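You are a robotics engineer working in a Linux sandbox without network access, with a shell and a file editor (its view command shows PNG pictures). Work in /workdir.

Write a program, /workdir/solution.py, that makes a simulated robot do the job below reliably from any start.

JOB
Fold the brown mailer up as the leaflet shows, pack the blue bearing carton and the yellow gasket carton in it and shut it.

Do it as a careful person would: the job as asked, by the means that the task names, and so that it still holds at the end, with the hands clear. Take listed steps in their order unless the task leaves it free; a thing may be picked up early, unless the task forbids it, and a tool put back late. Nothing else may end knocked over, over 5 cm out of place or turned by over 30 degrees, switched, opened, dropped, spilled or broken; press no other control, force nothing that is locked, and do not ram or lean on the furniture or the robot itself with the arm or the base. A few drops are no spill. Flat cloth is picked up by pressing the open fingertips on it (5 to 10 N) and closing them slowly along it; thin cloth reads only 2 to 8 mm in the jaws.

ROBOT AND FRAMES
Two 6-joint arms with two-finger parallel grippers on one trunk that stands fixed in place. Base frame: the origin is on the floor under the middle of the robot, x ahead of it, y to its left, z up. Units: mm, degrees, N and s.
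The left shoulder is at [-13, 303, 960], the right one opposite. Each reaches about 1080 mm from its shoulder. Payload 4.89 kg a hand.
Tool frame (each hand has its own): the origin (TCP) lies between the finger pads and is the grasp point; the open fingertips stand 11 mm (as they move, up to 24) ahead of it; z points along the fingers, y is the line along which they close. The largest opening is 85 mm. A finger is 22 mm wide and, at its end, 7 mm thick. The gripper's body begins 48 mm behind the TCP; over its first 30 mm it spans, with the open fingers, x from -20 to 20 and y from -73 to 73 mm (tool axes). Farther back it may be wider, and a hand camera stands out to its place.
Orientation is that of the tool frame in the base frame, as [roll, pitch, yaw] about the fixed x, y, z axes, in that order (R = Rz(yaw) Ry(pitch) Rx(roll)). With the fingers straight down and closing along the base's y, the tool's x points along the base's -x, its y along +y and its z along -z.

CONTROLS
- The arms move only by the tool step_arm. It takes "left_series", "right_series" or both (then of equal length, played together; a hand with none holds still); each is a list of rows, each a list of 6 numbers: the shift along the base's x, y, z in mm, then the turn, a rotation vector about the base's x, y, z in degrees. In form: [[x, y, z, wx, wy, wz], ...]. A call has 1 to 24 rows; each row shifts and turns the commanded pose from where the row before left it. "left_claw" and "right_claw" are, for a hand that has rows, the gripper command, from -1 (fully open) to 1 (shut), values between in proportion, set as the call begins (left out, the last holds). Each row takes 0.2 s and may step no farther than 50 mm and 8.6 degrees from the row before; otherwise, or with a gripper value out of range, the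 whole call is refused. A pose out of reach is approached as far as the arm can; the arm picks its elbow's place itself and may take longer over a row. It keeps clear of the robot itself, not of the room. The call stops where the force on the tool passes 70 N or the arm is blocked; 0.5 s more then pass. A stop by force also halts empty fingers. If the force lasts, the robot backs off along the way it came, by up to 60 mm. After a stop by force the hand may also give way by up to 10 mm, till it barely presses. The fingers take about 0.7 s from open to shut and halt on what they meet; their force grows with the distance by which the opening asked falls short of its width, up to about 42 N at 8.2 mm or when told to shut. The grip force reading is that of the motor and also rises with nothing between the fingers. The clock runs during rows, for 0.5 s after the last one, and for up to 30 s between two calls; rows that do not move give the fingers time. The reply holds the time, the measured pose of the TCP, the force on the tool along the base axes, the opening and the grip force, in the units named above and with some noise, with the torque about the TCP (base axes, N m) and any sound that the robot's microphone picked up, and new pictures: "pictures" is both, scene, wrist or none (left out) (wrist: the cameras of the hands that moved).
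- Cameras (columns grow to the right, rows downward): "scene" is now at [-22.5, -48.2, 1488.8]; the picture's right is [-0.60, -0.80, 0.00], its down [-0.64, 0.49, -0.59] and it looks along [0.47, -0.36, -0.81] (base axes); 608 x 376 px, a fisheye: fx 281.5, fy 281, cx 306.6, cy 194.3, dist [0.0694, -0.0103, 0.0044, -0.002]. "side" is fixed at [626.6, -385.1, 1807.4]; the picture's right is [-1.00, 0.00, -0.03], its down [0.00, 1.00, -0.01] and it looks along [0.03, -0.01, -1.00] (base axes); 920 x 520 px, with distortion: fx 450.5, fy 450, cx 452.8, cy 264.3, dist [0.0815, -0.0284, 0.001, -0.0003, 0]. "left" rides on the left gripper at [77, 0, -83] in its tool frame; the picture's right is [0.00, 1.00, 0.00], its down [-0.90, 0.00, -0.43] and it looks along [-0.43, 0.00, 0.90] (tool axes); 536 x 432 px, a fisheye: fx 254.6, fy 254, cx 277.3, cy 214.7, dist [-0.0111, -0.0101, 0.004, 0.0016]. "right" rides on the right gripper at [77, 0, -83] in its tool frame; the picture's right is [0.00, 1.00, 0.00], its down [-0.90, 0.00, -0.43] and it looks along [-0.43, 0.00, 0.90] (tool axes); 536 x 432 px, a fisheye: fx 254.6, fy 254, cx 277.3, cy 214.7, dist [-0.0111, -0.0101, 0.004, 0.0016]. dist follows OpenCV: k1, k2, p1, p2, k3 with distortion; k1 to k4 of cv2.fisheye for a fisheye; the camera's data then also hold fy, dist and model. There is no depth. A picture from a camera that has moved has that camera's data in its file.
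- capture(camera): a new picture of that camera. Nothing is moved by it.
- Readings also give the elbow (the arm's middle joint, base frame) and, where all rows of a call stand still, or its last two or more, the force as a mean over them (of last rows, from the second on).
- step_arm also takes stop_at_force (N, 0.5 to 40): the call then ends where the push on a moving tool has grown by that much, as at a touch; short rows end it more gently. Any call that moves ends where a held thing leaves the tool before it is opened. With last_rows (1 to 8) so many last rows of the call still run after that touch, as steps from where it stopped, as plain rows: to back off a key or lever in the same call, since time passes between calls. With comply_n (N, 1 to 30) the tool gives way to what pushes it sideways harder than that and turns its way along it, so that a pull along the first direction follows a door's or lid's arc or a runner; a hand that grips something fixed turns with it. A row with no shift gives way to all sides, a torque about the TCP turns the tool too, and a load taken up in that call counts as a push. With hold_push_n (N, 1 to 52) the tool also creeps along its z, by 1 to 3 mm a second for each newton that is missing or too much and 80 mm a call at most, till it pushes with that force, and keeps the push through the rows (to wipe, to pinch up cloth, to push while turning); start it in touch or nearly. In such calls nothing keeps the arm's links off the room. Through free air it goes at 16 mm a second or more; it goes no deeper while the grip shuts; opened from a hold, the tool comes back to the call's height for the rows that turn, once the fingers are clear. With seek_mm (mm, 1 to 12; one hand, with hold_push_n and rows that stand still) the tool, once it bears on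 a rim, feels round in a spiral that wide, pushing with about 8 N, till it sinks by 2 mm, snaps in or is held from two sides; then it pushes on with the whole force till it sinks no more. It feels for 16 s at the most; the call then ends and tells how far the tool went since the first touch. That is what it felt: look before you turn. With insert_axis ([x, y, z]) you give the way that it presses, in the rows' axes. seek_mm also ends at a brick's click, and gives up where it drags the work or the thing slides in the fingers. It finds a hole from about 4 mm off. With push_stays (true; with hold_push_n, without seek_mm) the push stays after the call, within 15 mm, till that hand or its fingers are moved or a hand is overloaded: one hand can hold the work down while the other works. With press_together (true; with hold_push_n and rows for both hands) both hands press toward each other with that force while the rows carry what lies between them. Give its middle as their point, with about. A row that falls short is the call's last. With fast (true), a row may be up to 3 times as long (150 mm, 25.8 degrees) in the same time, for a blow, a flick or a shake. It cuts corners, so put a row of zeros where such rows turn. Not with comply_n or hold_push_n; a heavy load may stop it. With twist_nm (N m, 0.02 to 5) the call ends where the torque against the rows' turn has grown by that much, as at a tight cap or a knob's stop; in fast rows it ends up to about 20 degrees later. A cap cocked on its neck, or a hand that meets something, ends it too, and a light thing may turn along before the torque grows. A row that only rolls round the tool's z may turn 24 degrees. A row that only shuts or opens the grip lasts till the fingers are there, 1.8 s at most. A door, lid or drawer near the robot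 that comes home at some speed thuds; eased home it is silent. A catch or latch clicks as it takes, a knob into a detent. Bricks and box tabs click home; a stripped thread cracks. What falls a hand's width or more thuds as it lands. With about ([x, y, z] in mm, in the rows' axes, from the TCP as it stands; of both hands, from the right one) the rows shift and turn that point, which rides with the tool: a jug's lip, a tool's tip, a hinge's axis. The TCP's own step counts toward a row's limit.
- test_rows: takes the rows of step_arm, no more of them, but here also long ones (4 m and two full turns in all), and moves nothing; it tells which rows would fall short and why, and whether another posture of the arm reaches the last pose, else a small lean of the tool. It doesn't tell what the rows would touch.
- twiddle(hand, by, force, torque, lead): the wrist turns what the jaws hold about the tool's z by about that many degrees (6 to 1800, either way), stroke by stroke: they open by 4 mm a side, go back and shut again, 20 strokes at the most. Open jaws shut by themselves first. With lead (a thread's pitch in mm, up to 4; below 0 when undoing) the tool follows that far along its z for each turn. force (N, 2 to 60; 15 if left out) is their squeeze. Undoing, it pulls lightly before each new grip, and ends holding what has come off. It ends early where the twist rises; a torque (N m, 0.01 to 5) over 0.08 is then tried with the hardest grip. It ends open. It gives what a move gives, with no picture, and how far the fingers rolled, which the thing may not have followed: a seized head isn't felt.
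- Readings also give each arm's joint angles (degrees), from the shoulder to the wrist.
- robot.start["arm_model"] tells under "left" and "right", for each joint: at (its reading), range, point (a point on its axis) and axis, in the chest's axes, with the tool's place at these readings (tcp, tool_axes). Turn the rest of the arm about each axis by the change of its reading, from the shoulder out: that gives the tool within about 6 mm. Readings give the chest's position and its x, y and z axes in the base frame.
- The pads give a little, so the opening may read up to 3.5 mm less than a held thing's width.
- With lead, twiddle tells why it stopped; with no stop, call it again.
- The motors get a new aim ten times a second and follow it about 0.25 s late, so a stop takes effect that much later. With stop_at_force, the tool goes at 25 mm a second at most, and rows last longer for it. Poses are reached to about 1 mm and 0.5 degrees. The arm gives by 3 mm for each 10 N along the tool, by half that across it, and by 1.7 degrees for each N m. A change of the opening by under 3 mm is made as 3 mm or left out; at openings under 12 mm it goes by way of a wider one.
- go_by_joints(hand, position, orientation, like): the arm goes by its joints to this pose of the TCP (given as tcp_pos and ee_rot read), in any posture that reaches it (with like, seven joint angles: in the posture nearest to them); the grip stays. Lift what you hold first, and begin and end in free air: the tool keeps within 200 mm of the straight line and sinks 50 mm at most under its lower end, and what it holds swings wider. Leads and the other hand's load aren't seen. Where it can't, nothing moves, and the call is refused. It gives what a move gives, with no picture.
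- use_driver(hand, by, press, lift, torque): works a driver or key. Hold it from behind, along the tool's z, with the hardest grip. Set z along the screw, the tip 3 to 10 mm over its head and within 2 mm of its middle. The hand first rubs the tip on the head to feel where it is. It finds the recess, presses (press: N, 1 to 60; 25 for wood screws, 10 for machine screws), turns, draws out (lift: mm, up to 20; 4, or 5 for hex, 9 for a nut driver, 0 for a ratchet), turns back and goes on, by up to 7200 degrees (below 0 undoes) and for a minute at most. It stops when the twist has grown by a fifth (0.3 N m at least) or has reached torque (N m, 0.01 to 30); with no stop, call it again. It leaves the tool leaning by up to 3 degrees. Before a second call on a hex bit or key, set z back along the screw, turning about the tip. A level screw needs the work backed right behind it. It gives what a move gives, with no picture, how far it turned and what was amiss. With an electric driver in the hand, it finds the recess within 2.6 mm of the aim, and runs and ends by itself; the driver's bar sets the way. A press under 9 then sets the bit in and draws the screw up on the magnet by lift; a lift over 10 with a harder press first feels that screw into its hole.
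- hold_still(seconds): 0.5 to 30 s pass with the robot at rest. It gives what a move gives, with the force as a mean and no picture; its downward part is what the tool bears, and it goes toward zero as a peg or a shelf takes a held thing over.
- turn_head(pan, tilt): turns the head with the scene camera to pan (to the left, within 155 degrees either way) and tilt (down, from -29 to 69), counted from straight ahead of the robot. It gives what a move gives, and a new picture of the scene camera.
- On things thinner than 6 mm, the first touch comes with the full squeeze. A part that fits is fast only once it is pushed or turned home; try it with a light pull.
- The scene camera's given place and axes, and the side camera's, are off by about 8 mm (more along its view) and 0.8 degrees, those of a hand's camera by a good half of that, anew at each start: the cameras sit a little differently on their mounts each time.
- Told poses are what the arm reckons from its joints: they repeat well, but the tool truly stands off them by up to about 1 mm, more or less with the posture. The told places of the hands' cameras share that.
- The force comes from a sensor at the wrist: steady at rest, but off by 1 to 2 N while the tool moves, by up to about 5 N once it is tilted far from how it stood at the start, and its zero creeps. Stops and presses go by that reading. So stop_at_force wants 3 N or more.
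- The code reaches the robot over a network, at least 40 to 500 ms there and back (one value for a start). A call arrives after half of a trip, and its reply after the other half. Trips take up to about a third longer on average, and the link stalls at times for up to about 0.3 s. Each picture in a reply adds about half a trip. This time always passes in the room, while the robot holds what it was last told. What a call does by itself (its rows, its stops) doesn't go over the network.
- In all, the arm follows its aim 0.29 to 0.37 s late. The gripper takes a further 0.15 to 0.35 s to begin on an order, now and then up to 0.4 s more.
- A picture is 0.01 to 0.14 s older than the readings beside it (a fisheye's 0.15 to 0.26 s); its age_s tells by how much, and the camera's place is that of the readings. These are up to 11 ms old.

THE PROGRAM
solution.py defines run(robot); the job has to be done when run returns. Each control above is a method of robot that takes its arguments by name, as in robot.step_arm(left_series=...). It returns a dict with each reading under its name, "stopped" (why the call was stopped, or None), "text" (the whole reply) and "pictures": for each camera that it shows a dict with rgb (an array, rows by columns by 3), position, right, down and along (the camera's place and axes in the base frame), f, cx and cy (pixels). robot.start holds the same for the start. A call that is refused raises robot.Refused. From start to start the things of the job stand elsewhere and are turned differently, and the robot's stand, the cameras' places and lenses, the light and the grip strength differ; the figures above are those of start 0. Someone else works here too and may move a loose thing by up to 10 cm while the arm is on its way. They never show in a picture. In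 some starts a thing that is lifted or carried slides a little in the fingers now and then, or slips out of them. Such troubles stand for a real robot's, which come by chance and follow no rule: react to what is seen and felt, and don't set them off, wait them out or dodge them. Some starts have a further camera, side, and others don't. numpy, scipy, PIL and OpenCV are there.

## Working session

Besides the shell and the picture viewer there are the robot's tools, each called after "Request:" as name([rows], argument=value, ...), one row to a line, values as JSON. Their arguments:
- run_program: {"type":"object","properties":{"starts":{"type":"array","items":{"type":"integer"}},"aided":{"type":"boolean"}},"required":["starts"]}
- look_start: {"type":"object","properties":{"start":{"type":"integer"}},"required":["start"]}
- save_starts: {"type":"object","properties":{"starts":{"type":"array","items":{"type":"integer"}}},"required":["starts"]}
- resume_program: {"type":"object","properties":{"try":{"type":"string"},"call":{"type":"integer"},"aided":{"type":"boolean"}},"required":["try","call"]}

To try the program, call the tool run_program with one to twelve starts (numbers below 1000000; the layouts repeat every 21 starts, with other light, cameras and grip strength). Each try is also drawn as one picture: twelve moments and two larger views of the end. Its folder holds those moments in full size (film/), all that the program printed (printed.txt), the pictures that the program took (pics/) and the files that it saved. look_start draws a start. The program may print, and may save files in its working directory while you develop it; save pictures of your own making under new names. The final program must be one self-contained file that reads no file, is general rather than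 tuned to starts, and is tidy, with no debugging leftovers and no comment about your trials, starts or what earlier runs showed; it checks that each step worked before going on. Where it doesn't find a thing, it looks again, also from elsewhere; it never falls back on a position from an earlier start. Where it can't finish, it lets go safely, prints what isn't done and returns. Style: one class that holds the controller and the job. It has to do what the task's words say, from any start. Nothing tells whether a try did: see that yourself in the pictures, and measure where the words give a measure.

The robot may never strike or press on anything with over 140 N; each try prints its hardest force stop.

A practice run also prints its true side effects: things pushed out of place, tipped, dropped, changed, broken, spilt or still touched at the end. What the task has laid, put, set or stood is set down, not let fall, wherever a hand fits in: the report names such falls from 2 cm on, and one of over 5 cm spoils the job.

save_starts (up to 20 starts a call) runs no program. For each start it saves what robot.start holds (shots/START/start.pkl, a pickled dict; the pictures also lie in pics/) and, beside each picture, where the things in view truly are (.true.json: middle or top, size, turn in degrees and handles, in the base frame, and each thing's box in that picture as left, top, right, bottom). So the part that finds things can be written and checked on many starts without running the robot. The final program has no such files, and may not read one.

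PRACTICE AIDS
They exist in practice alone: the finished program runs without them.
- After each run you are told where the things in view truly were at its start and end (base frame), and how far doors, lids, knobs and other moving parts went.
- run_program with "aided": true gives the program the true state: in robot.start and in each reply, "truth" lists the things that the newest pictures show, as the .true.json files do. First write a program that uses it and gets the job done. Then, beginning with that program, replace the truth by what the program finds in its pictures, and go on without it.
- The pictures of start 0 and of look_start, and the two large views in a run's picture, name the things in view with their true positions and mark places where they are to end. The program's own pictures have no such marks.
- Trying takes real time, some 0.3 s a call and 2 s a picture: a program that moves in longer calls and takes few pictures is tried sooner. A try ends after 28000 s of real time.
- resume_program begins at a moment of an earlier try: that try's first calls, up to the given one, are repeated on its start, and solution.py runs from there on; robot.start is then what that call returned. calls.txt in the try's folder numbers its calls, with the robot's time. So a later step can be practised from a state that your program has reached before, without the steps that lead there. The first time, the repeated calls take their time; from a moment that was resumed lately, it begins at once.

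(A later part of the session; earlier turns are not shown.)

View /workdir/tmp/v.png

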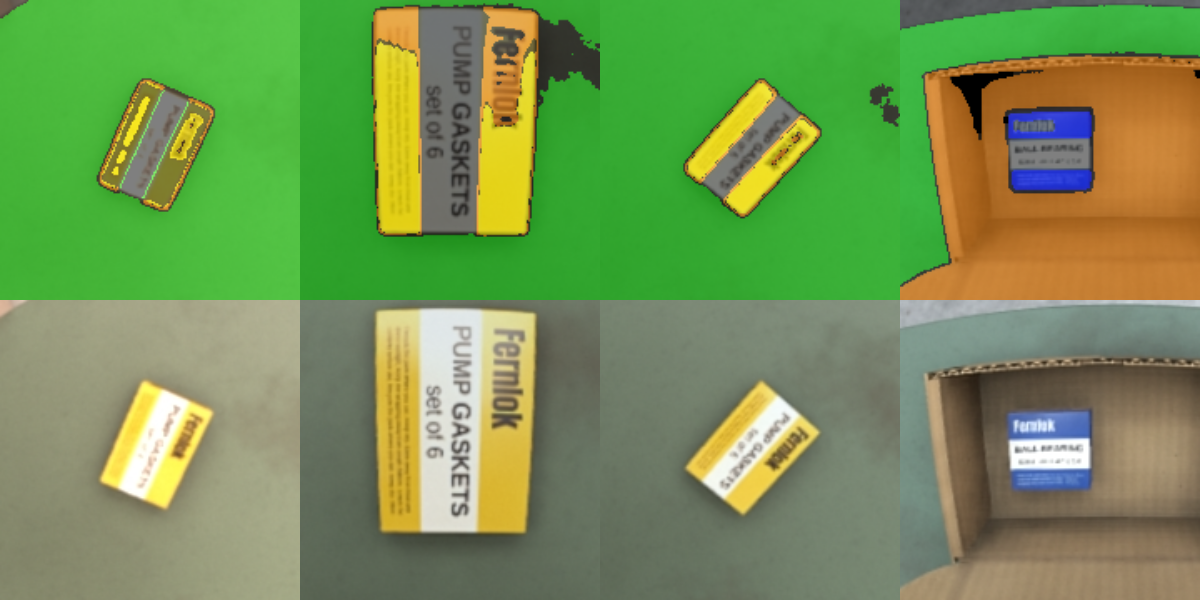

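```bash
cd /workdir; wc -l src/*.py; cat tools/mk.sh
```

```text
  192 src/a_head.py
  161 src/b_motion.py
  272 src/c_vision.py
  630 src/d_job.py
   90 src/dev.py
 1345 total
#!/bin/sh
cd /workdir; cat src/a_head.py src/b_motion.py src/c_vision.py src/d_job.py src/dev.py tmp/e.py > solution.py
```

```bash
cd /workdir; cat src/a_head.py src/b_motion.py
```

```text
"""Fold a roll-end mailer from its flat blank, pack two cartons in it and shut it."""
import contextlib
import itertools
import re

import cv2
import numpy as np
from scipy.spatial.transform import Rotation

# The mailer, in mm. Its frame: origin under the middle of the base, x to its right wall, y to the lid.
SKIN = 1.4          # half the board's thickness; the creases lie in mid-board
HALF_X, HALF_Y = 93.2, 56.5
WALL = 62.8         # height of the front and back walls
SIDE, RIM = 63.1, 6.7   # height of an outer side wall, width of the top of the double wall
EAR_X, WING_X = 89.8, 81.9
LID_Y, TUCK_Y = 119.3, 229.1   # the creases of the lid and its tuck flap on the flat blank

X, Y, Z = np.eye(3)


def mirrored(points):
    return points + [(-x, y) for x, y in points[::-1]]


# The blank's panels as they lie flat: the panel that each hangs on, a point of that crease, the way
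# from the crease into the panel, and its outline.
PANELS = {
    "base": (None, (0, 0), (0, 1), mirrored([(HALF_X, -HALF_Y), (HALF_X, HALF_Y)])),
    "front": ("base", (0, -HALF_Y), (0, -1), mirrored([(90, -HALF_Y), (90, -120), (10.5, -120), (7.5, -112.5), (1, -109.5)])[::-1]),
    "back": ("base", (0, HALF_Y), (0, 1), mirrored([(90, HALF_Y), (90, 119.3)])),
    "lid": ("back", (0, 119.3), (0, 1), mirrored([(82, 119.3), (82, 229.1)])),
    "tuck": ("lid", (0, 229.1), (0, 1), mirrored([(77, 229.1), (77, 265), (75.5, 272.5), (71, 279.5), (64.5, 284), (57, 285.5)])),
}
for s, hand in ((-1, "left"), (1, "right")):
    ear = [(EAR_X, 59.5), (140, 59.5), (142, 62), (142, 101), (117, 115.5), (EAR_X, 117.3)]
    for name, (parent, x, outline) in {
        "outer": ("base", HALF_X, [(HALF_X, -57.5), (156.3, -57.5), (156.3, 57.5), (HALF_X, 57.5)]),
        "top": (hand + " outer", 156.3, [(156.3, -53.5), (163, -53.5), (163, 53.5), (156.3, 53.5)]),
        "inner": (hand + " top", 163, [(163, -53.5), (223, -50.5), (223, -39), (225.7, -37), (225.7, -21), (223, -19),
                                       (223, 19), (225.7, 21), (225.7, 37), (223, 39), (223, 50.5), (163, 53.5)]),
        "back ear": ("back", EAR_X, ear),
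        "front ear": ("front", EAR_X, [(x, -y) for x, y in ear[::-1]]),
        "wing": ("lid", WING_X, [(WING_X, 121), (90, 123), (104, 130), (116.5, 140.5), (135.5, 168), (135.5, 202), (WING_X, 223)]),
    }.items():
        PANELS[f"{hand} {name}"] = (parent, (s * x, 0), (s, 0), [(s * x, y) for x, y in outline][::s])

# The things of the job as sets of prisms: outline and height.
SIZES = {"blue": (52, 52, 18), "yellow": (75, 50, 20)}
SOLIDS = {name: {"base": (mirrored([(x / 2, -y / 2), (x / 2, y / 2)]), z)} for name, (x, y, z) in SIZES.items()}
SOLIDS["mailer"] = {name: (panel[3], 2 * SKIN) for name, panel in PANELS.items()}

LEFT, RIGHT = "left", "right"
SIDES = {-1: LEFT, 1: RIGHT}
ARM_BASES = {LEFT: np.array([60, 420, 960]), RIGHT: np.array([60, -420, 960])}
CAMERA = np.array([77, 0, -83])     # a hand camera's place in the tool's frame
SIGHT = 9                           # a line of sight at this angle to the fingers passes well clear of them
MOUNT = [f"mount {k}" for k in range(6)]    # how far a camera sits off its told pose: mm, then degrees

OVER_LEFT, OVER_RIGHT = (-1, 48, 21), (1, 36, 28)   # pinches on the front wall: side, x, lean to that side
# How the left fingertips sweep the back wall up: its angle, their distance from the crease, their pitch.
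BACK_SWEEP = [(0, 55, 22), (15, 55, 22), (30, 55, 24), (45, 55, 28), (60, 55, 35), (75, 55, 42), (90, 55, 48), (105, 55, 52),
              (116, 55, 56), (130, 55, 60), (145, 55, 66)]
TUCK = 115                          # the tuck flap's angle as it enters the mailer
TUCK_LEAN = 26                      # the angle between the lid and the fingers that hold its corner with the tuck flap

# The map of the table top: x and y of its cells.
CELL = 4
MAP = np.stack(np.meshgrid(np.arange(300, 1400, CELL), np.arange(-1200, 600, CELL)), -1)


def cos(angle):
    return np.cos(np.radians(angle))


def sin(angle):
    return np.sin(np.radians(angle))


def wrap(angle, period=360):
    return (angle + period / 2) % period - period / 2


def unit(vector):
    return np.asarray(vector, float) / np.linalg.norm(vector)


def turned(axis, angle):
    return Rotation.from_rotvec(unit(axis) * np.radians(angle)).as_matrix()


def tool(along, camera):
    """Tool axes with the fingers pointing `along` and the hand camera on the side `camera`."""
    z = unit(along)
    x = unit(np.asarray(camera, float) - np.dot(camera, z) * z)
    return np.column_stack([x, np.cross(z, x), z])


def downward(bearing, lean=0):
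    """Fingers down, the hand camera toward that bearing and the hand leaning to that side."""
    toward = np.array([cos(bearing), sin(bearing), 0])
    return tool(-cos(lean) * Z - sin(lean) * toward, toward)


def bearing_of(axes):
    """The side on which the hand camera is."""
    return np.degrees(np.arctan2(axes[1, 0], axes[0, 0]))


def reach(opening):
    """How far the fingertips stand ahead of the TCP."""
    return np.interp(opening, [0, 10, 30, 42, 52, 65, 75, 85], [23.5, 23.7, 22.8, 21.6, 19.8, 17, 14.1, 10.7])


def folded(angles):
    """For each panel, the turn and shift that take it from the flat blank to its place at these crease angles."""
    places = {None: (np.eye(3), np.zeros(3))}
    for name, (parent, crease, inward, _) in PANELS.items():
        turn, pivot = turned((inward[1], -inward[0], 0), angles.get(name, 0)), np.array([*crease, SKIN])
        axes, shift = places[parent]
        places[name] = axes @ turn, shift + axes @ (pivot - turn @ pivot)
    return places


def placed(thing, known):
    """The turns and shifts that put a thing's prisms in the base frame."""
    frame, origin = turned(Z, known["yaw"]), np.array([known["x"], known["y"], known["z"]])
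    places = [folded(known)["base"]] if thing in SIZES else list(folded(known).values())[1:]
    return np.array([frame @ axes for axes, _ in places]), np.array([frame @ shift + origin for _, shift in places])


def rims(thing):
    """Points along the rims of a thing's prisms, as rows: prism, point, direction, -1 below or 1 on top."""
    rows = []
    for index, (outline, height) in enumerate(SOLIDS[thing].values()):
        corners = np.array(outline, float)
        for start, end in zip(corners, np.roll(corners, -1, 0)):
            length = np.linalg.norm(end - start)
            for k in np.arange(2.5, length - 2, 1.5 if thing in SIZES else 4) / length:
                point, along = start + k * (end - start), (end - start) / length
                rows += [(index, *point, 0, *along, 0, -1), (index, *point, height, *along, 0, 1)]
    return np.array(rows)


def eye(view, known):
    """The place and axes of a picture's camera, corrected for the way that it sits on its mount."""
    offset = np.array([known[f"{view['hand']} {name}"] for name in MOUNT])
    axes = np.column_stack([view["right"], view["down"], view["along"]])
    return view["position"] + axes @ offset[:3], axes @ Rotation.from_rotvec(offset[3:], degrees=True).as_matrix()


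def project(view, known, points):
    """Where points appear in a fisheye picture."""
    place, axes = eye(view, known)
    rays = (points - place) @ axes
    off_axis = np.linalg.norm(rays[..., :2], axis=-1, keepdims=True) + 1e-9
    angle = np.arctan2(off_axis, rays[..., 2:])
    angle = angle * np.polyval([*view["dist"][::-1], 1], angle ** 2)
    return rays[..., :2] / off_axis * angle * [view["f"], view["fy"]] + [view["cx"], view["cy"]]


def sample(image, pixels):
    return cv2.remap(image.astype(np.float32), pixels.astype(np.float32), None, cv2.INTER_LINEAR)


def on_plane(place, points, height):
    """x and y at which the lines of sight from `place` to the points meet a level plane."""
    rays = points - place
    return place[:2] + rays[..., :2] * (height - place[2]) / np.minimum(rays[..., 2:], -1)


def silhouette(thing, known, place, corner, cell, shape):
    """The cells of the table's plane that a thing hides from an eye at `place`."""
    mask = np.zeros(shape, np.uint8)
    for (outline, height), axes, shift in zip(SOLIDS[thing].values(), *placed(thing, known)):
        low, high = [(on_plane(place, np.c_[outline, np.full(len(outline), z)] @ axes.T + shift, known["z"]) - corner) / cell
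                     for z in (0, height)]
        for face in [low, high, *np.stack([low, np.roll(low, 1, 0), np.roll(high, 1, 0), high], 1)]:
            cv2.fillPoly(mask, [np.round(np.clip(face, -1e4, 1e4) * 16).astype(np.int32)], 1, shift=4)
    return mask


class Unfinished(Exception):
    """A step could not be done."""


class Slipped(Unfinished):
    """A carton has left the fingers."""


class MailerPacker:
    """The right hand holds and turns the mailer at the table's edge, the left hand folds it."""

    def __init__(self, robot):
        self.robot = robot
        self.reading = robot.start
        self.aim = {hand: self.measured(hand) for hand in (LEFT, RIGHT)}
        self.top = None         # height of the table
        self.edge = None        # x of its front edge
        self.ends = None        # y of its right and left ends
        self.cartons = {}       # where each was last seen
        self.held = None        # the hand that holds one
        self.pinch = None       # how the right hand holds the front wall: from which side, how far out, at what lean
        self.origin = None      # the mailer's frame
        self.yaw = None
        self.fold = {}          # its creases' angles
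        self.clicks = 0
        self.mounts = {f"{hand} {name}": 0.0 for hand in self.aim for name in MOUNT}
        self.calibrated = False
        self.green, self.light = {}, {}     # the table's tint and brightness in each camera
        self.rims = {thing: rims(thing) for thing in SOLIDS}

    # ------------------------------------------------------------------ motion

    def measured(self, hand):
        axes = Rotation.from_euler("xyz", self.reading[hand + "_ee_rot"], degrees=True).as_matrix()
        return np.array(self.reading[hand + "_tcp_pos"], float), axes

    def rows(self, hand, way, mm, deg, rest):
        """Rows that lead the hand through the poses of `way`, with the pose after each row."""
        place, axes = self.aim[hand]
        rows, poses = [], []
        for goal, goal_axes in way:
            shift = goal - place
            turn = Rotation.from_matrix(goal_axes @ axes.T).as_rotvec(degrees=True)
            count = int(max(1, np.ceil(np.linalg.norm(shift) / mm), np.ceil(np.linalg.norm(turn) / deg)))
            for k in np.arange(1, count + 1) / count:
                rows.append([float(v) for v in np.r_[shift, turn] / count])
                poses.append((place + k * shift, Rotation.from_rotvec(k * turn, degrees=True).as_matrix() @ axes))
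            place, axes = goal, goal_axes
        return rows + [[0.0] * 6] * rest, poses + poses[-1:] * rest

    def commanded(self, hand):
        """The pose that the arm is being held to: where it stands, less what it has given to the load."""
        place, axes = self.measured(hand)
        load = np.asarray(self.reading[hand + "_force"]) @ axes
        return place - axes @ (load * [0.15, 0.15, 0.3]) * (np.linalg.norm(load) > 6), axes

    def move(self, hand, way, opening=None, mm=45, deg=8, rest=0, laden=False, **options):
        """Lead a hand through poses of its TCP. Tells why it was stopped, or None."""
        rows, poses = self.rows(hand, way or [self.aim[hand]], mm, deg, rest)
        if opening is not None:
            options[hand + "_claw"] = float(np.clip(1 - opening / 42.5, -1, 1))
        while rows:
            self.reading = self.robot.step_arm(**{hand + "_series": rows[:24]}, **options)
            self.clicks += str(self.reading.get("heard")).count("click")
            stopped = self.reading["stopped"]
            if stopped:
                self.aim = {either: self.commanded(either) for either in self.aim}
                if laden or "left the tool" not in stopped:
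                    return stopped
                # Board that slides off a finger halts the arm as if a load had been lost.
                done = min(int(re.search(r"row (\d+)", stopped).group(1)), len(poses) - 1)
                rows, poses = self.rows(hand, poses[done:], mm, deg, 0)
                continue
            short = [text for key, text in self.reading.items() if "out of reach" in key]
            if short:
                self.aim[hand] = self.measured(hand)
                raise Unfinished(f"the {hand} hand fell short: {short[0]}")
            self.aim[hand] = poses[:24][-1]
            rows, poses = rows[24:], poses[24:]
        if way and opening is None:
            self.check_aim(hand)
        return None

    def check_aim(self, hand):
        """Presses and stops shift the commanded pose; an unloaded hand shows where it is."""
        place, axes = self.measured(hand)
        unloaded = np.linalg.norm(self.reading[hand + "_force"]) < 6 and np.linalg.norm(self.reading[hand + "_wrist_torque"]) < 0.5
        if unloaded and np.linalg.norm(place - self.aim[hand][0]) > 2:
            self.aim[hand] = place, axes

    def back_off(self, hand, distance, **options):
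        self.move(hand, [self.backed(self.aim[hand], distance)], **options)

    def grip(self, hand, opening):
        """Set the jaws and tell the opening that they reached."""
        self.move(hand, [], opening, rest=4)
        return self.reading[hand + "_opening"]

    def shifted(self, pose, shift):
        """That pose, moved along the mailer's axes."""
        return pose[0] + turned(Z, self.yaw) @ np.asarray(shift, float), pose[1]

    @staticmethod
    def backed(pose, distance):
        """That pose, drawn back along the fingers."""
        return pose[0] - distance * pose[1][:, 2], pose[1]

    def swing(self, hand, place, bearing, lean=0):
        """Poses to downward(bearing, lean) at `place`; the camera never passes the bearing where the wrist's roll ends."""
        start, axes = self.aim[hand]
        upright = Rotation.align_vectors([-Z], [axes[:, 2]])[0].as_matrix() @ axes
        now = self.unwound(hand, start, bearing_of(upright))
        goal = self.unwound(hand, place, bearing)
        slant = Rotation.from_matrix(axes @ upright.T).as_rotvec()
        return [(start + k * (np.asarray(place, float) - start),
                 Rotation.from_rotvec((1 - k) * slant).as_matrix() @ downward(now + k * (goal - now), k * lean))
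                for k in (1 / 3, 2 / 3, 1)]

    @staticmethod
    def homeward(hand, place):
        """The bearing from `place` to the arm's own base."""
        x, y = ARM_BASES[hand][:2] - place[:2]
        return np.degrees(np.arctan2(y, x)) % 360

    def unwound(self, hand, place, bearing):
        """That bearing, counted within half a turn of the homeward one."""
        return self.homeward(hand, place) + wrap(bearing - self.homeward(hand, place))

    @staticmethod
    def stretch(hand, pose):
        """How far the wrist is from the arm's base in that pose; the arm is nearly straight at 910."""
        return np.linalg.norm(pose[0] - 242 * pose[1][:, 2] - ARM_BASES[hand])

    def rise(self, hand, height):
        """Lift a hand that is below that height, drawing it in as far as the arm needs."""
        place, axes = self.aim[hand]
        if place[2] < height - 5:
            place = np.array([*place[:2], height])
            while self.stretch(hand, (place, axes)) > 895:
                place = place + 5 * unit((ARM_BASES[hand] - place) * [1, 1, 0])
            self.move(hand, [(place, axes)])

    def park(self, hand):
        """Lift a hand and take it to its own side, out of the other's way."""
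        rest = np.array([self.edge - 40, 330 if hand == LEFT else -540, self.top + 300])
        if np.linalg.norm(self.aim[hand][0] - rest) > 20:
            self.rise(hand, self.top + 260)
            self.move(hand, self.swing(hand, rest, 180))

    # ------------------------------------------------- poses in the mailer's frame

    def tips(self, point, axes, opening=0, panel="base"):
        """The TCP's pose that puts the middle between the fingertips at that point, which folds with the panel."""
        turn, shift = folded(self.fold)[panel]
        frame = turned(Z, self.yaw)
        axes = frame @ turn @ axes
        return self.origin + frame @ (turn @ np.asarray(point, float) + shift) - reach(opening) * axes[:, 2], axes

    def touching(self, point, normal, axes):
        """The pose in which the shut fingertips' nearest corner lies on a panel at that mid-board point."""
        normal = np.asarray(normal, float)
        corner = np.clip(normal @ axes[:, :2] / 0.15, -1, 1) * [11, 7]
        return self.tips(np.asarray(point, float) + SKIN * normal + axes[:, :2] @ corner, axes)

    def on_lid_flap(self, crease, flat, angle, radius, axes, opening):
        """The pose in which the finger on the lid's inner side bears on the outside of a wing or the tuck flap."""
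        normal = sin(angle) * flat - cos(angle) * Z
        point = np.asarray(crease, float) + radius * (cos(angle) * flat + sin(angle) * Z) + SKIN * (normal + Z)
        corner = np.clip(normal @ axes[:, :2] / 0.15, -1, 1) * [11, 3.75]
        finger = np.sign(axes[2, 1]) * (opening / 2 + 3.75)
        return self.tips(point + axes[:, :2] @ corner - finger * axes[:, 1], axes, opening, "lid")
```

```bash
cd /workdir; cat src/c_vision.py
```

```text
    # ------------------------------------------------------------------- seeing

    def classify(self, view):
        """Add masks of what a picture shows, judged by each pixel's tint against the table's."""
        level = np.log(cv2.GaussianBlur(view["rgb"].astype(np.float32), (0, 0), 0.7) + 4)
        tint = np.stack([level[..., 0] - level[..., 1], level[..., 2] - level[..., 1]], -1)
        lit = level[..., 1] > np.log(60)
        bins = np.linspace(-0.5, 0.5, 101)
        counts = cv2.GaussianBlur(np.histogram2d(*tint[lit].T, [bins, bins])[0], (0, 0), 1.5)
        peaks = np.argwhere((counts == cv2.dilate(counts, np.ones((9, 9)))) & (counts > 0.08 * counts.max()))
        greenest = bins[min(peaks, key=sum)] + 0.005
        green = self.green.setdefault(view["hand"], greenest)
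        near = lit & (np.linalg.norm(tint - green, axis=-1) < 0.05)
        if near.sum() > 5000:
            green = np.median(tint[near], 0)
            self.light[view["hand"]] = np.median(level[..., 1][near])
        red, blue = np.moveaxis(tint - green, -1, 0)
        bright = level[..., 1] - self.light.get(view["hand"], np.log(130))
        view["table"] = (np.hypot(red, blue) < 0.075) & (bright > -1)
        view["mailer"] = (red - blue > 0.24) & (red > 0.1) & (red < 0.6) & (blue < -0.03) & (blue > -0.38) & (bright > -0.9)
        view["blue"] = (blue > 0.36) & (red < 0.1) & (bright > -1.4)
        view["yellow"] = (blue < -0.42) & (red > 0.12) & (red < 0.55) & (bright > -1)
        shown = (bright > -0.5) | view["table"] | view["mailer"] | view["blue"] | view["yellow"]
        view["open"] = cv2.morphologyEx(shown.astype(np.uint8), cv2.MORPH_CLOSE, np.ones((3, 3))) > 0     # not behind the gripper
        return view

    def look(self, hand, target, distance, bearing=180, lean=10):
        """Aim a hand's camera at a point, from the side of that bearing, and take a picture."""
        toward = np.array([cos(bearing), sin(bearing), 0])
        for lean in np.arange(lean, 55, 3):
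            axes = downward(bearing, lean - SIGHT)
            place = target + distance * (cos(lean) * Z + sin(lean) * toward) - axes @ CAMERA
            if self.stretch(hand, (place, axes)) < 885:
                break
        self.rise(hand, min(place[2], (self.top or place[2]) + 210))
        self.move(hand, self.swing(hand, place, bearing, lean - SIGHT), rest=2)
        return self.picture(hand)

    def picture(self, hand):
        return self.classify({**self.robot.capture(camera=hand)["pictures"][hand], "hand": hand})

    def mapped(self, views, mask, height):
        """A mask of the pictures laid on the map: 1 where it holds, -1 where it doesn't, 0 where nothing was seen."""
        points = np.dstack([MAP, np.full(MAP.shape[:2], height)])
        votes = sum(sample(2.0 * view[mask] - view["open"], project(view, self.mounts, points)) for view in views)
        return np.clip(votes, -1, 1)

    def search(self, views, thing, known, yaws, span):
        """The place, within `span` of the one believed, and the yaw at which a thing's silhouette fits best."""
        votes = self.mapped(views, thing, known["z"])
        half = 20 if thing in SIZES else 85
        middle = np.array([known["x"], known["y"]])
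        within = np.linalg.norm(MAP - middle, axis=-1) < span
        best = -np.inf, known
        for yaw in yaws:
            inside = silhouette(thing, {**known, "yaw": yaw}, eye(views[0], self.mounts)[0], middle - half * CELL, CELL, (2 * half + 1,) * 2)
            pattern = 2.0 * inside - cv2.dilate(inside, np.ones((7, 7)))
            scores = np.where(within, cv2.filter2D(votes, -1, pattern, borderType=cv2.BORDER_CONSTANT), -np.inf)
            score = scores.max() / np.abs(pattern).sum()
            if score > best[0]:
                x, y = MAP[np.unravel_index(scores.argmax(), scores.shape)]
                best = score, {**known, "x": float(x), "y": float(y), "yaw": float(yaw)}
        return best

    def edges(self, view, thing, known, span):
        """Match the rim points on a thing's silhouette to edges in a picture, up to `span` pixels away.

        Gives the matched rows of rims(), their edges' pixels and normals, and how many points were in view.
        """
        rows = self.rims[thing]
        axes, shifts = (part[rows[:, 0].astype(int)] for part in placed(thing, known))
        points, along = (np.einsum("nij,nj->ni", axes, part) for part in (rows[:, 1:4], rows[:, 4:7]))
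        points, place = points + shifts, eye(view, known)[0]
        side, face, sight = np.cross(along, axes[..., 2]), axes[..., 2] * rows[:, 7:], place - points
        outward = np.cross(along, sight)
        outward *= np.sign((outward * (side + face)).sum(1, keepdims=True)) / np.linalg.norm(outward, axis=1, keepdims=True)
        bounding = (side * sight).sum(1) * (face * sight).sum(1) < 0
        corner = np.array([known["x"], known["y"]]) - 500
        hidden = silhouette(thing, known, place, corner, 1, (1000, 1000))
        for gap in (2.5, 5, 8):
            bounding &= sample(hidden, on_plane(place, points + gap * outward, known["z"])[None] - corner)[0] == 0
        rows, points, outward, along = (part[bounding] for part in (rows, points, outward, along))
        pixels = project(view, known, points)
        normals = (project(view, known, points + along) - pixels)[:, ::-1] * [1, -1]
        normals *= np.sign((normals * (project(view, known, points + outward) - pixels)).sum(1, keepdims=True))
        normals /= np.linalg.norm(normals, axis=1, keepdims=True) + 1e-9

        def profile(image, steps):
            return sample(image, pixels[:, None] + steps[..., None] * normals[:, None])

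        steps = np.arange(-span - 3, span + 3.1, 0.5)
        inside, clear = profile(view[thing], steps) > 0.5, profile(view["open"], steps) > 0.9
        leaving = inside[:, 2:-10] & inside[:, 5:-7] & ~inside[:, 6:-6] & ~inside[:, 9:-3] & clear[:, 9:-3] & clear[:, 12:]
        found = steps[6:-6][np.where(leaving, np.abs(steps[6:-6]), np.inf).argmin(1)]
        colours = profile(view["rgb"], found[:, None] + np.linspace(-2.5, 2.5, 11))
        contrast = colours[:, :1] - colours[:, -1:]
        share = ((colours - colours[:, -1:]) * contrast).sum(2) / ((contrast ** 2).sum(2) + 1e-6)
        found = found - 2.75 + 0.5 * np.clip(share, 0, 1).sum(1)
        matched = leaving.any(1)
        in_view = (profile(view["open"], np.arange(-5.0, 6)) > 0.9).all(1) | matched
        return rows[matched], (pixels + found[:, None] * normals)[matched], normals[matched], in_view.sum()

    def fit(self, views, thing, known, spread, spans=(16, 10, 6, 4, 3, 3)):
        """Adjust the values named in `spread`, each uncertain by that much, till a thing's silhouette lies on the edges seen.

        Gives all values, and the share of the silhouette in view that then lies on an edge.
        """
        def misfit(steps):
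            values = {**known, **{name: known[name] + step * spread[name] for name, step in zip(spread, steps)}}
            axes, shifts = placed(thing, values)
            errors = []
            for view, (rows, pixels, normals, _) in zip(views, matches):
                prism = rows[:, 0].astype(int)
                points = np.einsum("nij,nj->ni", axes[prism], rows[:, 1:4]) + shifts[prism]
                errors.append(((project(view, values, points) - pixels) * normals).sum(1))
            return np.concatenate(errors), values

        known = values = {**dict.fromkeys(PANELS, 0), **self.mounts, **known}
        steps, identity = np.zeros(len(spread)), np.eye(len(spread))
        for span in spans:
            matches = [self.edges(view, thing, values, span) for view in views]
            errors = misfit(steps)[0]
            slopes = np.column_stack([(misfit(steps + 0.01 * row)[0] - errors) / 0.01 for row in identity])
            change = np.zeros(len(spread))
            for scale in (span / 2, span / 4, span / 4):
                weighted = slopes.T / (1 + ((errors + slopes @ change) / scale) ** 2) ** 2 / (1 + scale ** 2)
                change = -np.linalg.solve(weighted @ slopes + identity, weighted @ errors + steps)
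            steps = steps + change
            errors, values = misfit(steps)
        return values, (np.abs(errors) < 1.5).sum() / max(sum(match[3] for match in matches), 60)

    def believed(self):
        return {"x": self.origin[0], "y": self.origin[1], "z": self.top, "yaw": self.yaw, **self.fold}

    def adopt(self, known, loose=()):
        self.origin = np.array([known["x"], known["y"], self.top])
        self.yaw += wrap(known["yaw"] - self.yaw)
        self.fold.update({crease: known[crease] for crease in loose})

    def recognise(self, view, loose=()):
        """Update the mailer's place and the angles of the `loose` creases from a picture. Tells whether that worked."""
        spread = {"x": 8, "y": 8, "z": 0.7 if self.calibrated else 6, "yaw": 3, **dict.fromkeys(loose, 8)}
        known, share = self.fit([view], "mailer", self.believed(), spread)
        if share < 0.8:
            start = self.search([view], "mailer", self.believed(), self.yaw + np.arange(-180, 180, 6), 200)[1]
            known, share = max((known, share), self.fit([view], "mailer", start, spread), key=lambda result: result[1])
        if share >= 0.6:
            self.adopt(known, loose)
        return share >= 0.6

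    def rather(self, view, angles):
        """Whether a picture fits the mailer with its creases at these angles better than the shape believed."""
        believed, other = (self.fit([view], "mailer", {**self.believed(), **change}, dict.fromkeys(angles, 5), (6, 4, 3))[1] for change in ({}, angles))
        return other > believed

    def locate(self, hand, bearing=180, loose=(), distance=330, lean=12, ahead=30):
        """Look at the mailer, at a point that far toward its lid, from up to three places."""
        target = self.origin + turned(Z, self.yaw) @ (0, ahead, 0)
        for farther, aside in ((0, 0), (50, 20), (100, -20)):
            view = self.look(hand, target, distance + farther, bearing + aside, lean)
            if self.recognise(view, loose):
                return view
        raise Unfinished("the mailer is not seen in the shape that it should have")

    def survey(self):
        """Find the table and the flat blank from high above."""
        self.rise(LEFT, 1100)
        self.rise(RIGHT, 1100)
        for x, y, distance in ((800, -260, 470), (900, -150, 520), (850, -380, 520)):
            views = [self.look(SIDES[side], np.array([x, y - side * 260, 750]), distance, lean=20) for side in SIDES]
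            starts = [self.search(views, "mailer", {"x": x, "y": y, "z": z, "yaw": 0}, range(-180, 180, 8), 550) for z in range(630, 880, 40)]
            score, known = max(starts, key=lambda result: result[0])
            if score > 0.45:
                break
        else:
            raise Unfinished("the mailer's blank is not seen")
        known = self.fit(views, "mailer", known, {"x": 20, "y": 20, "yaw": 10, "z": 30})[0]
        self.top, self.yaw = known["z"], 0
        self.adopt(known)
        green = (self.mapped(views, "table", self.top) > 0).astype(np.uint8)
        cells = MAP[cv2.morphologyEx(green, cv2.MORPH_OPEN, np.ones((9, 9))) > 0]
        self.edge = np.percentile(cells[:, 0], 0.5)
        self.ends = np.percentile(cells[cells[:, 0] < self.edge + 300, 1], [0.3, 99.7])
        for view in views:
            self.notice_cartons(view)

    def measure_edge(self, views):
        """Find the table's front edge near the mailer, in pictures from cameras that don't see the table's front face."""
        found = []
        across, along = self.edge + np.arange(-40, 40, 0.5), self.origin[1] + np.arange(-400, 400, 5)
        points = np.dstack([*np.meshgrid(across, along), np.full((len(along), len(across)), self.top)])
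        for view in views:
            pixels = project(view, self.mounts, points)
            table, clear = sample(view["table"], pixels) > 0.5, sample(view["open"] & ~view["mailer"], pixels) > 0.5
            good = clear.all(1) & table[:, -10:].all(1) & ~table[:, :10].any(1)
            if view["position"][0] > self.edge - 25:
                found += list(across[(~table[good]).sum(1)])
        if len(found) >= 15:
            self.edge = np.median(found)

    def calibrate(self):
        """Find how both hand cameras sit on their mounts, from views of the flat blank from several sides."""
        for _ in range(3):
            views = []
            for hand, bearings in ((LEFT, (75, 145, 215)), (RIGHT, (255, 190, 115))):
                views += [self.look(hand, self.middle(), 330, bearing, 18) for bearing in bearings]
                if hand == LEFT:
                    self.park(LEFT)
            spread = {"x": 10, "y": 10, "yaw": 2, "z": 0.3, **dict(zip(self.mounts, ([5] * 3 + [0.5] * 3) * 2))}
            known, share = self.fit(views, "mailer", {**self.believed(), **dict.fromkeys(self.mounts, 0)}, spread, (20, 14, 10, 6, 4, 3, 3))
            if share > 0.85:
                self.mounts, self.calibrated = {name: known[name] for name in self.mounts}, True
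                self.adopt(known)
                return self.measure_edge(views)
            self.locate(RIGHT, distance=420)
        raise Unfinished("the hand cameras' pictures of the blank don't agree")

    def spot(self, view, thing):
        """Roughly where a picture shows a carton on the table, or None."""
        on_table = (MAP[..., 0] > self.edge) & (MAP[..., 0] < self.edge + 600) & (MAP[..., 1] > self.ends[0]) & (MAP[..., 1] < self.ends[1])
        seen = (self.mapped([view], thing, self.top + SIZES[thing][2] / 2) > 0) & on_table
        blobs = cv2.morphologyEx(seen.astype(np.uint8), cv2.MORPH_CLOSE, np.ones((9, 9)))
        _, _, stats, middles = cv2.connectedComponentsWithStats(blobs)
        areas = stats[:, cv2.CC_STAT_AREA] * CELL ** 2
        areas[(areas > 12000) | (np.arange(len(areas)) == 0)] = 0
        return MAP[0, 0] + CELL * middles[areas.argmax()] if areas.max() > 1000 else None

    def notice_cartons(self, view):
        for thing in SIZES:
            place = self.spot(view, thing)
            if place is not None:
                self.cartons[thing] = place

    def fit_carton(self, view, thing, place, height):
        """The exact pose of a carton that a picture shows near `place`, its bottom at that height; or None."""
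        known = {"x": place[0], "y": place[1], "z": height, "yaw": 0, **self.mounts}
        ring = [(place[0] + 75 * cos(angle), place[1] + 75 * sin(angle), height + 10) for angle in range(0, 360, 20)]
        near = cv2.fillPoly(np.zeros(view[thing].shape, np.uint8), [project(view, known, np.array(ring)).astype(np.int32)], 1)
        coloured = cv2.findNonZero(cv2.morphologyEx(near * view[thing], cv2.MORPH_OPEN, np.ones((2, 2))))
        if coloured is None:
            return None
        whole = {**view, thing: cv2.fillConvexPoly(near * 0, cv2.convexHull(coloured), 1) > 0}
        known = self.search([whole], thing, known, range(0, 180, 6), 50)[1]
        known, share = self.fit([whole], thing, known, {"x": 5, "y": 5, "z": 1.5 if self.calibrated else 6, "yaw": 8}, (8, 6, 4, 3, 3))
        return known if share > 0.55 else None

    def find_carton(self, hand, thing):
        """The exact pose of a carton on the table: looks where it was last seen, then over the table."""
        side = 1 if hand == LEFT else -1
        sweep = [(self.edge + x, y) for x, y in ((150, 300 * side - 280), (300, 380 * side - 280), (150, 120 * side - 280))]
        for place, distance in [(self.cartons.get(thing), 300)] * (thing in self.cartons) + [(place, 430) for place in sweep]:
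            for _ in range(2):
                view = self.look(hand, np.array([*place, self.top]), distance, self.homeward(hand, place))
                aimed, place = place, self.spot(view, thing)
                if place is None:
                    break
                known = self.fit_carton(view, thing, place, self.top) if distance <= 300 and np.linalg.norm(place - aimed) < 70 else None
                if known:
                    self.cartons[thing] = np.array([known["x"], known["y"]])
                    return known
                distance = 280
        raise Unfinished(f"the {thing} carton is not seen")

    def slid(self, view, thing):
        """How far the held carton has slid in the fingers toward the hand camera, judged by its nearer end."""
        hand, width = self.held
        place, axes = self.aim[hand]
        along = np.arange(-20, 76)
        points = np.dstack([*np.meshgrid(along, np.arange(-20, 21)), np.full((41, len(along)), reach(width) + 4.5)])
        seen = sample(view[thing], project(view, self.mounts, place + points @ axes.T)).mean(0) > 0.25
        return along[seen].max() - SIZES[thing][0] / 2 if seen.any() else 0
```

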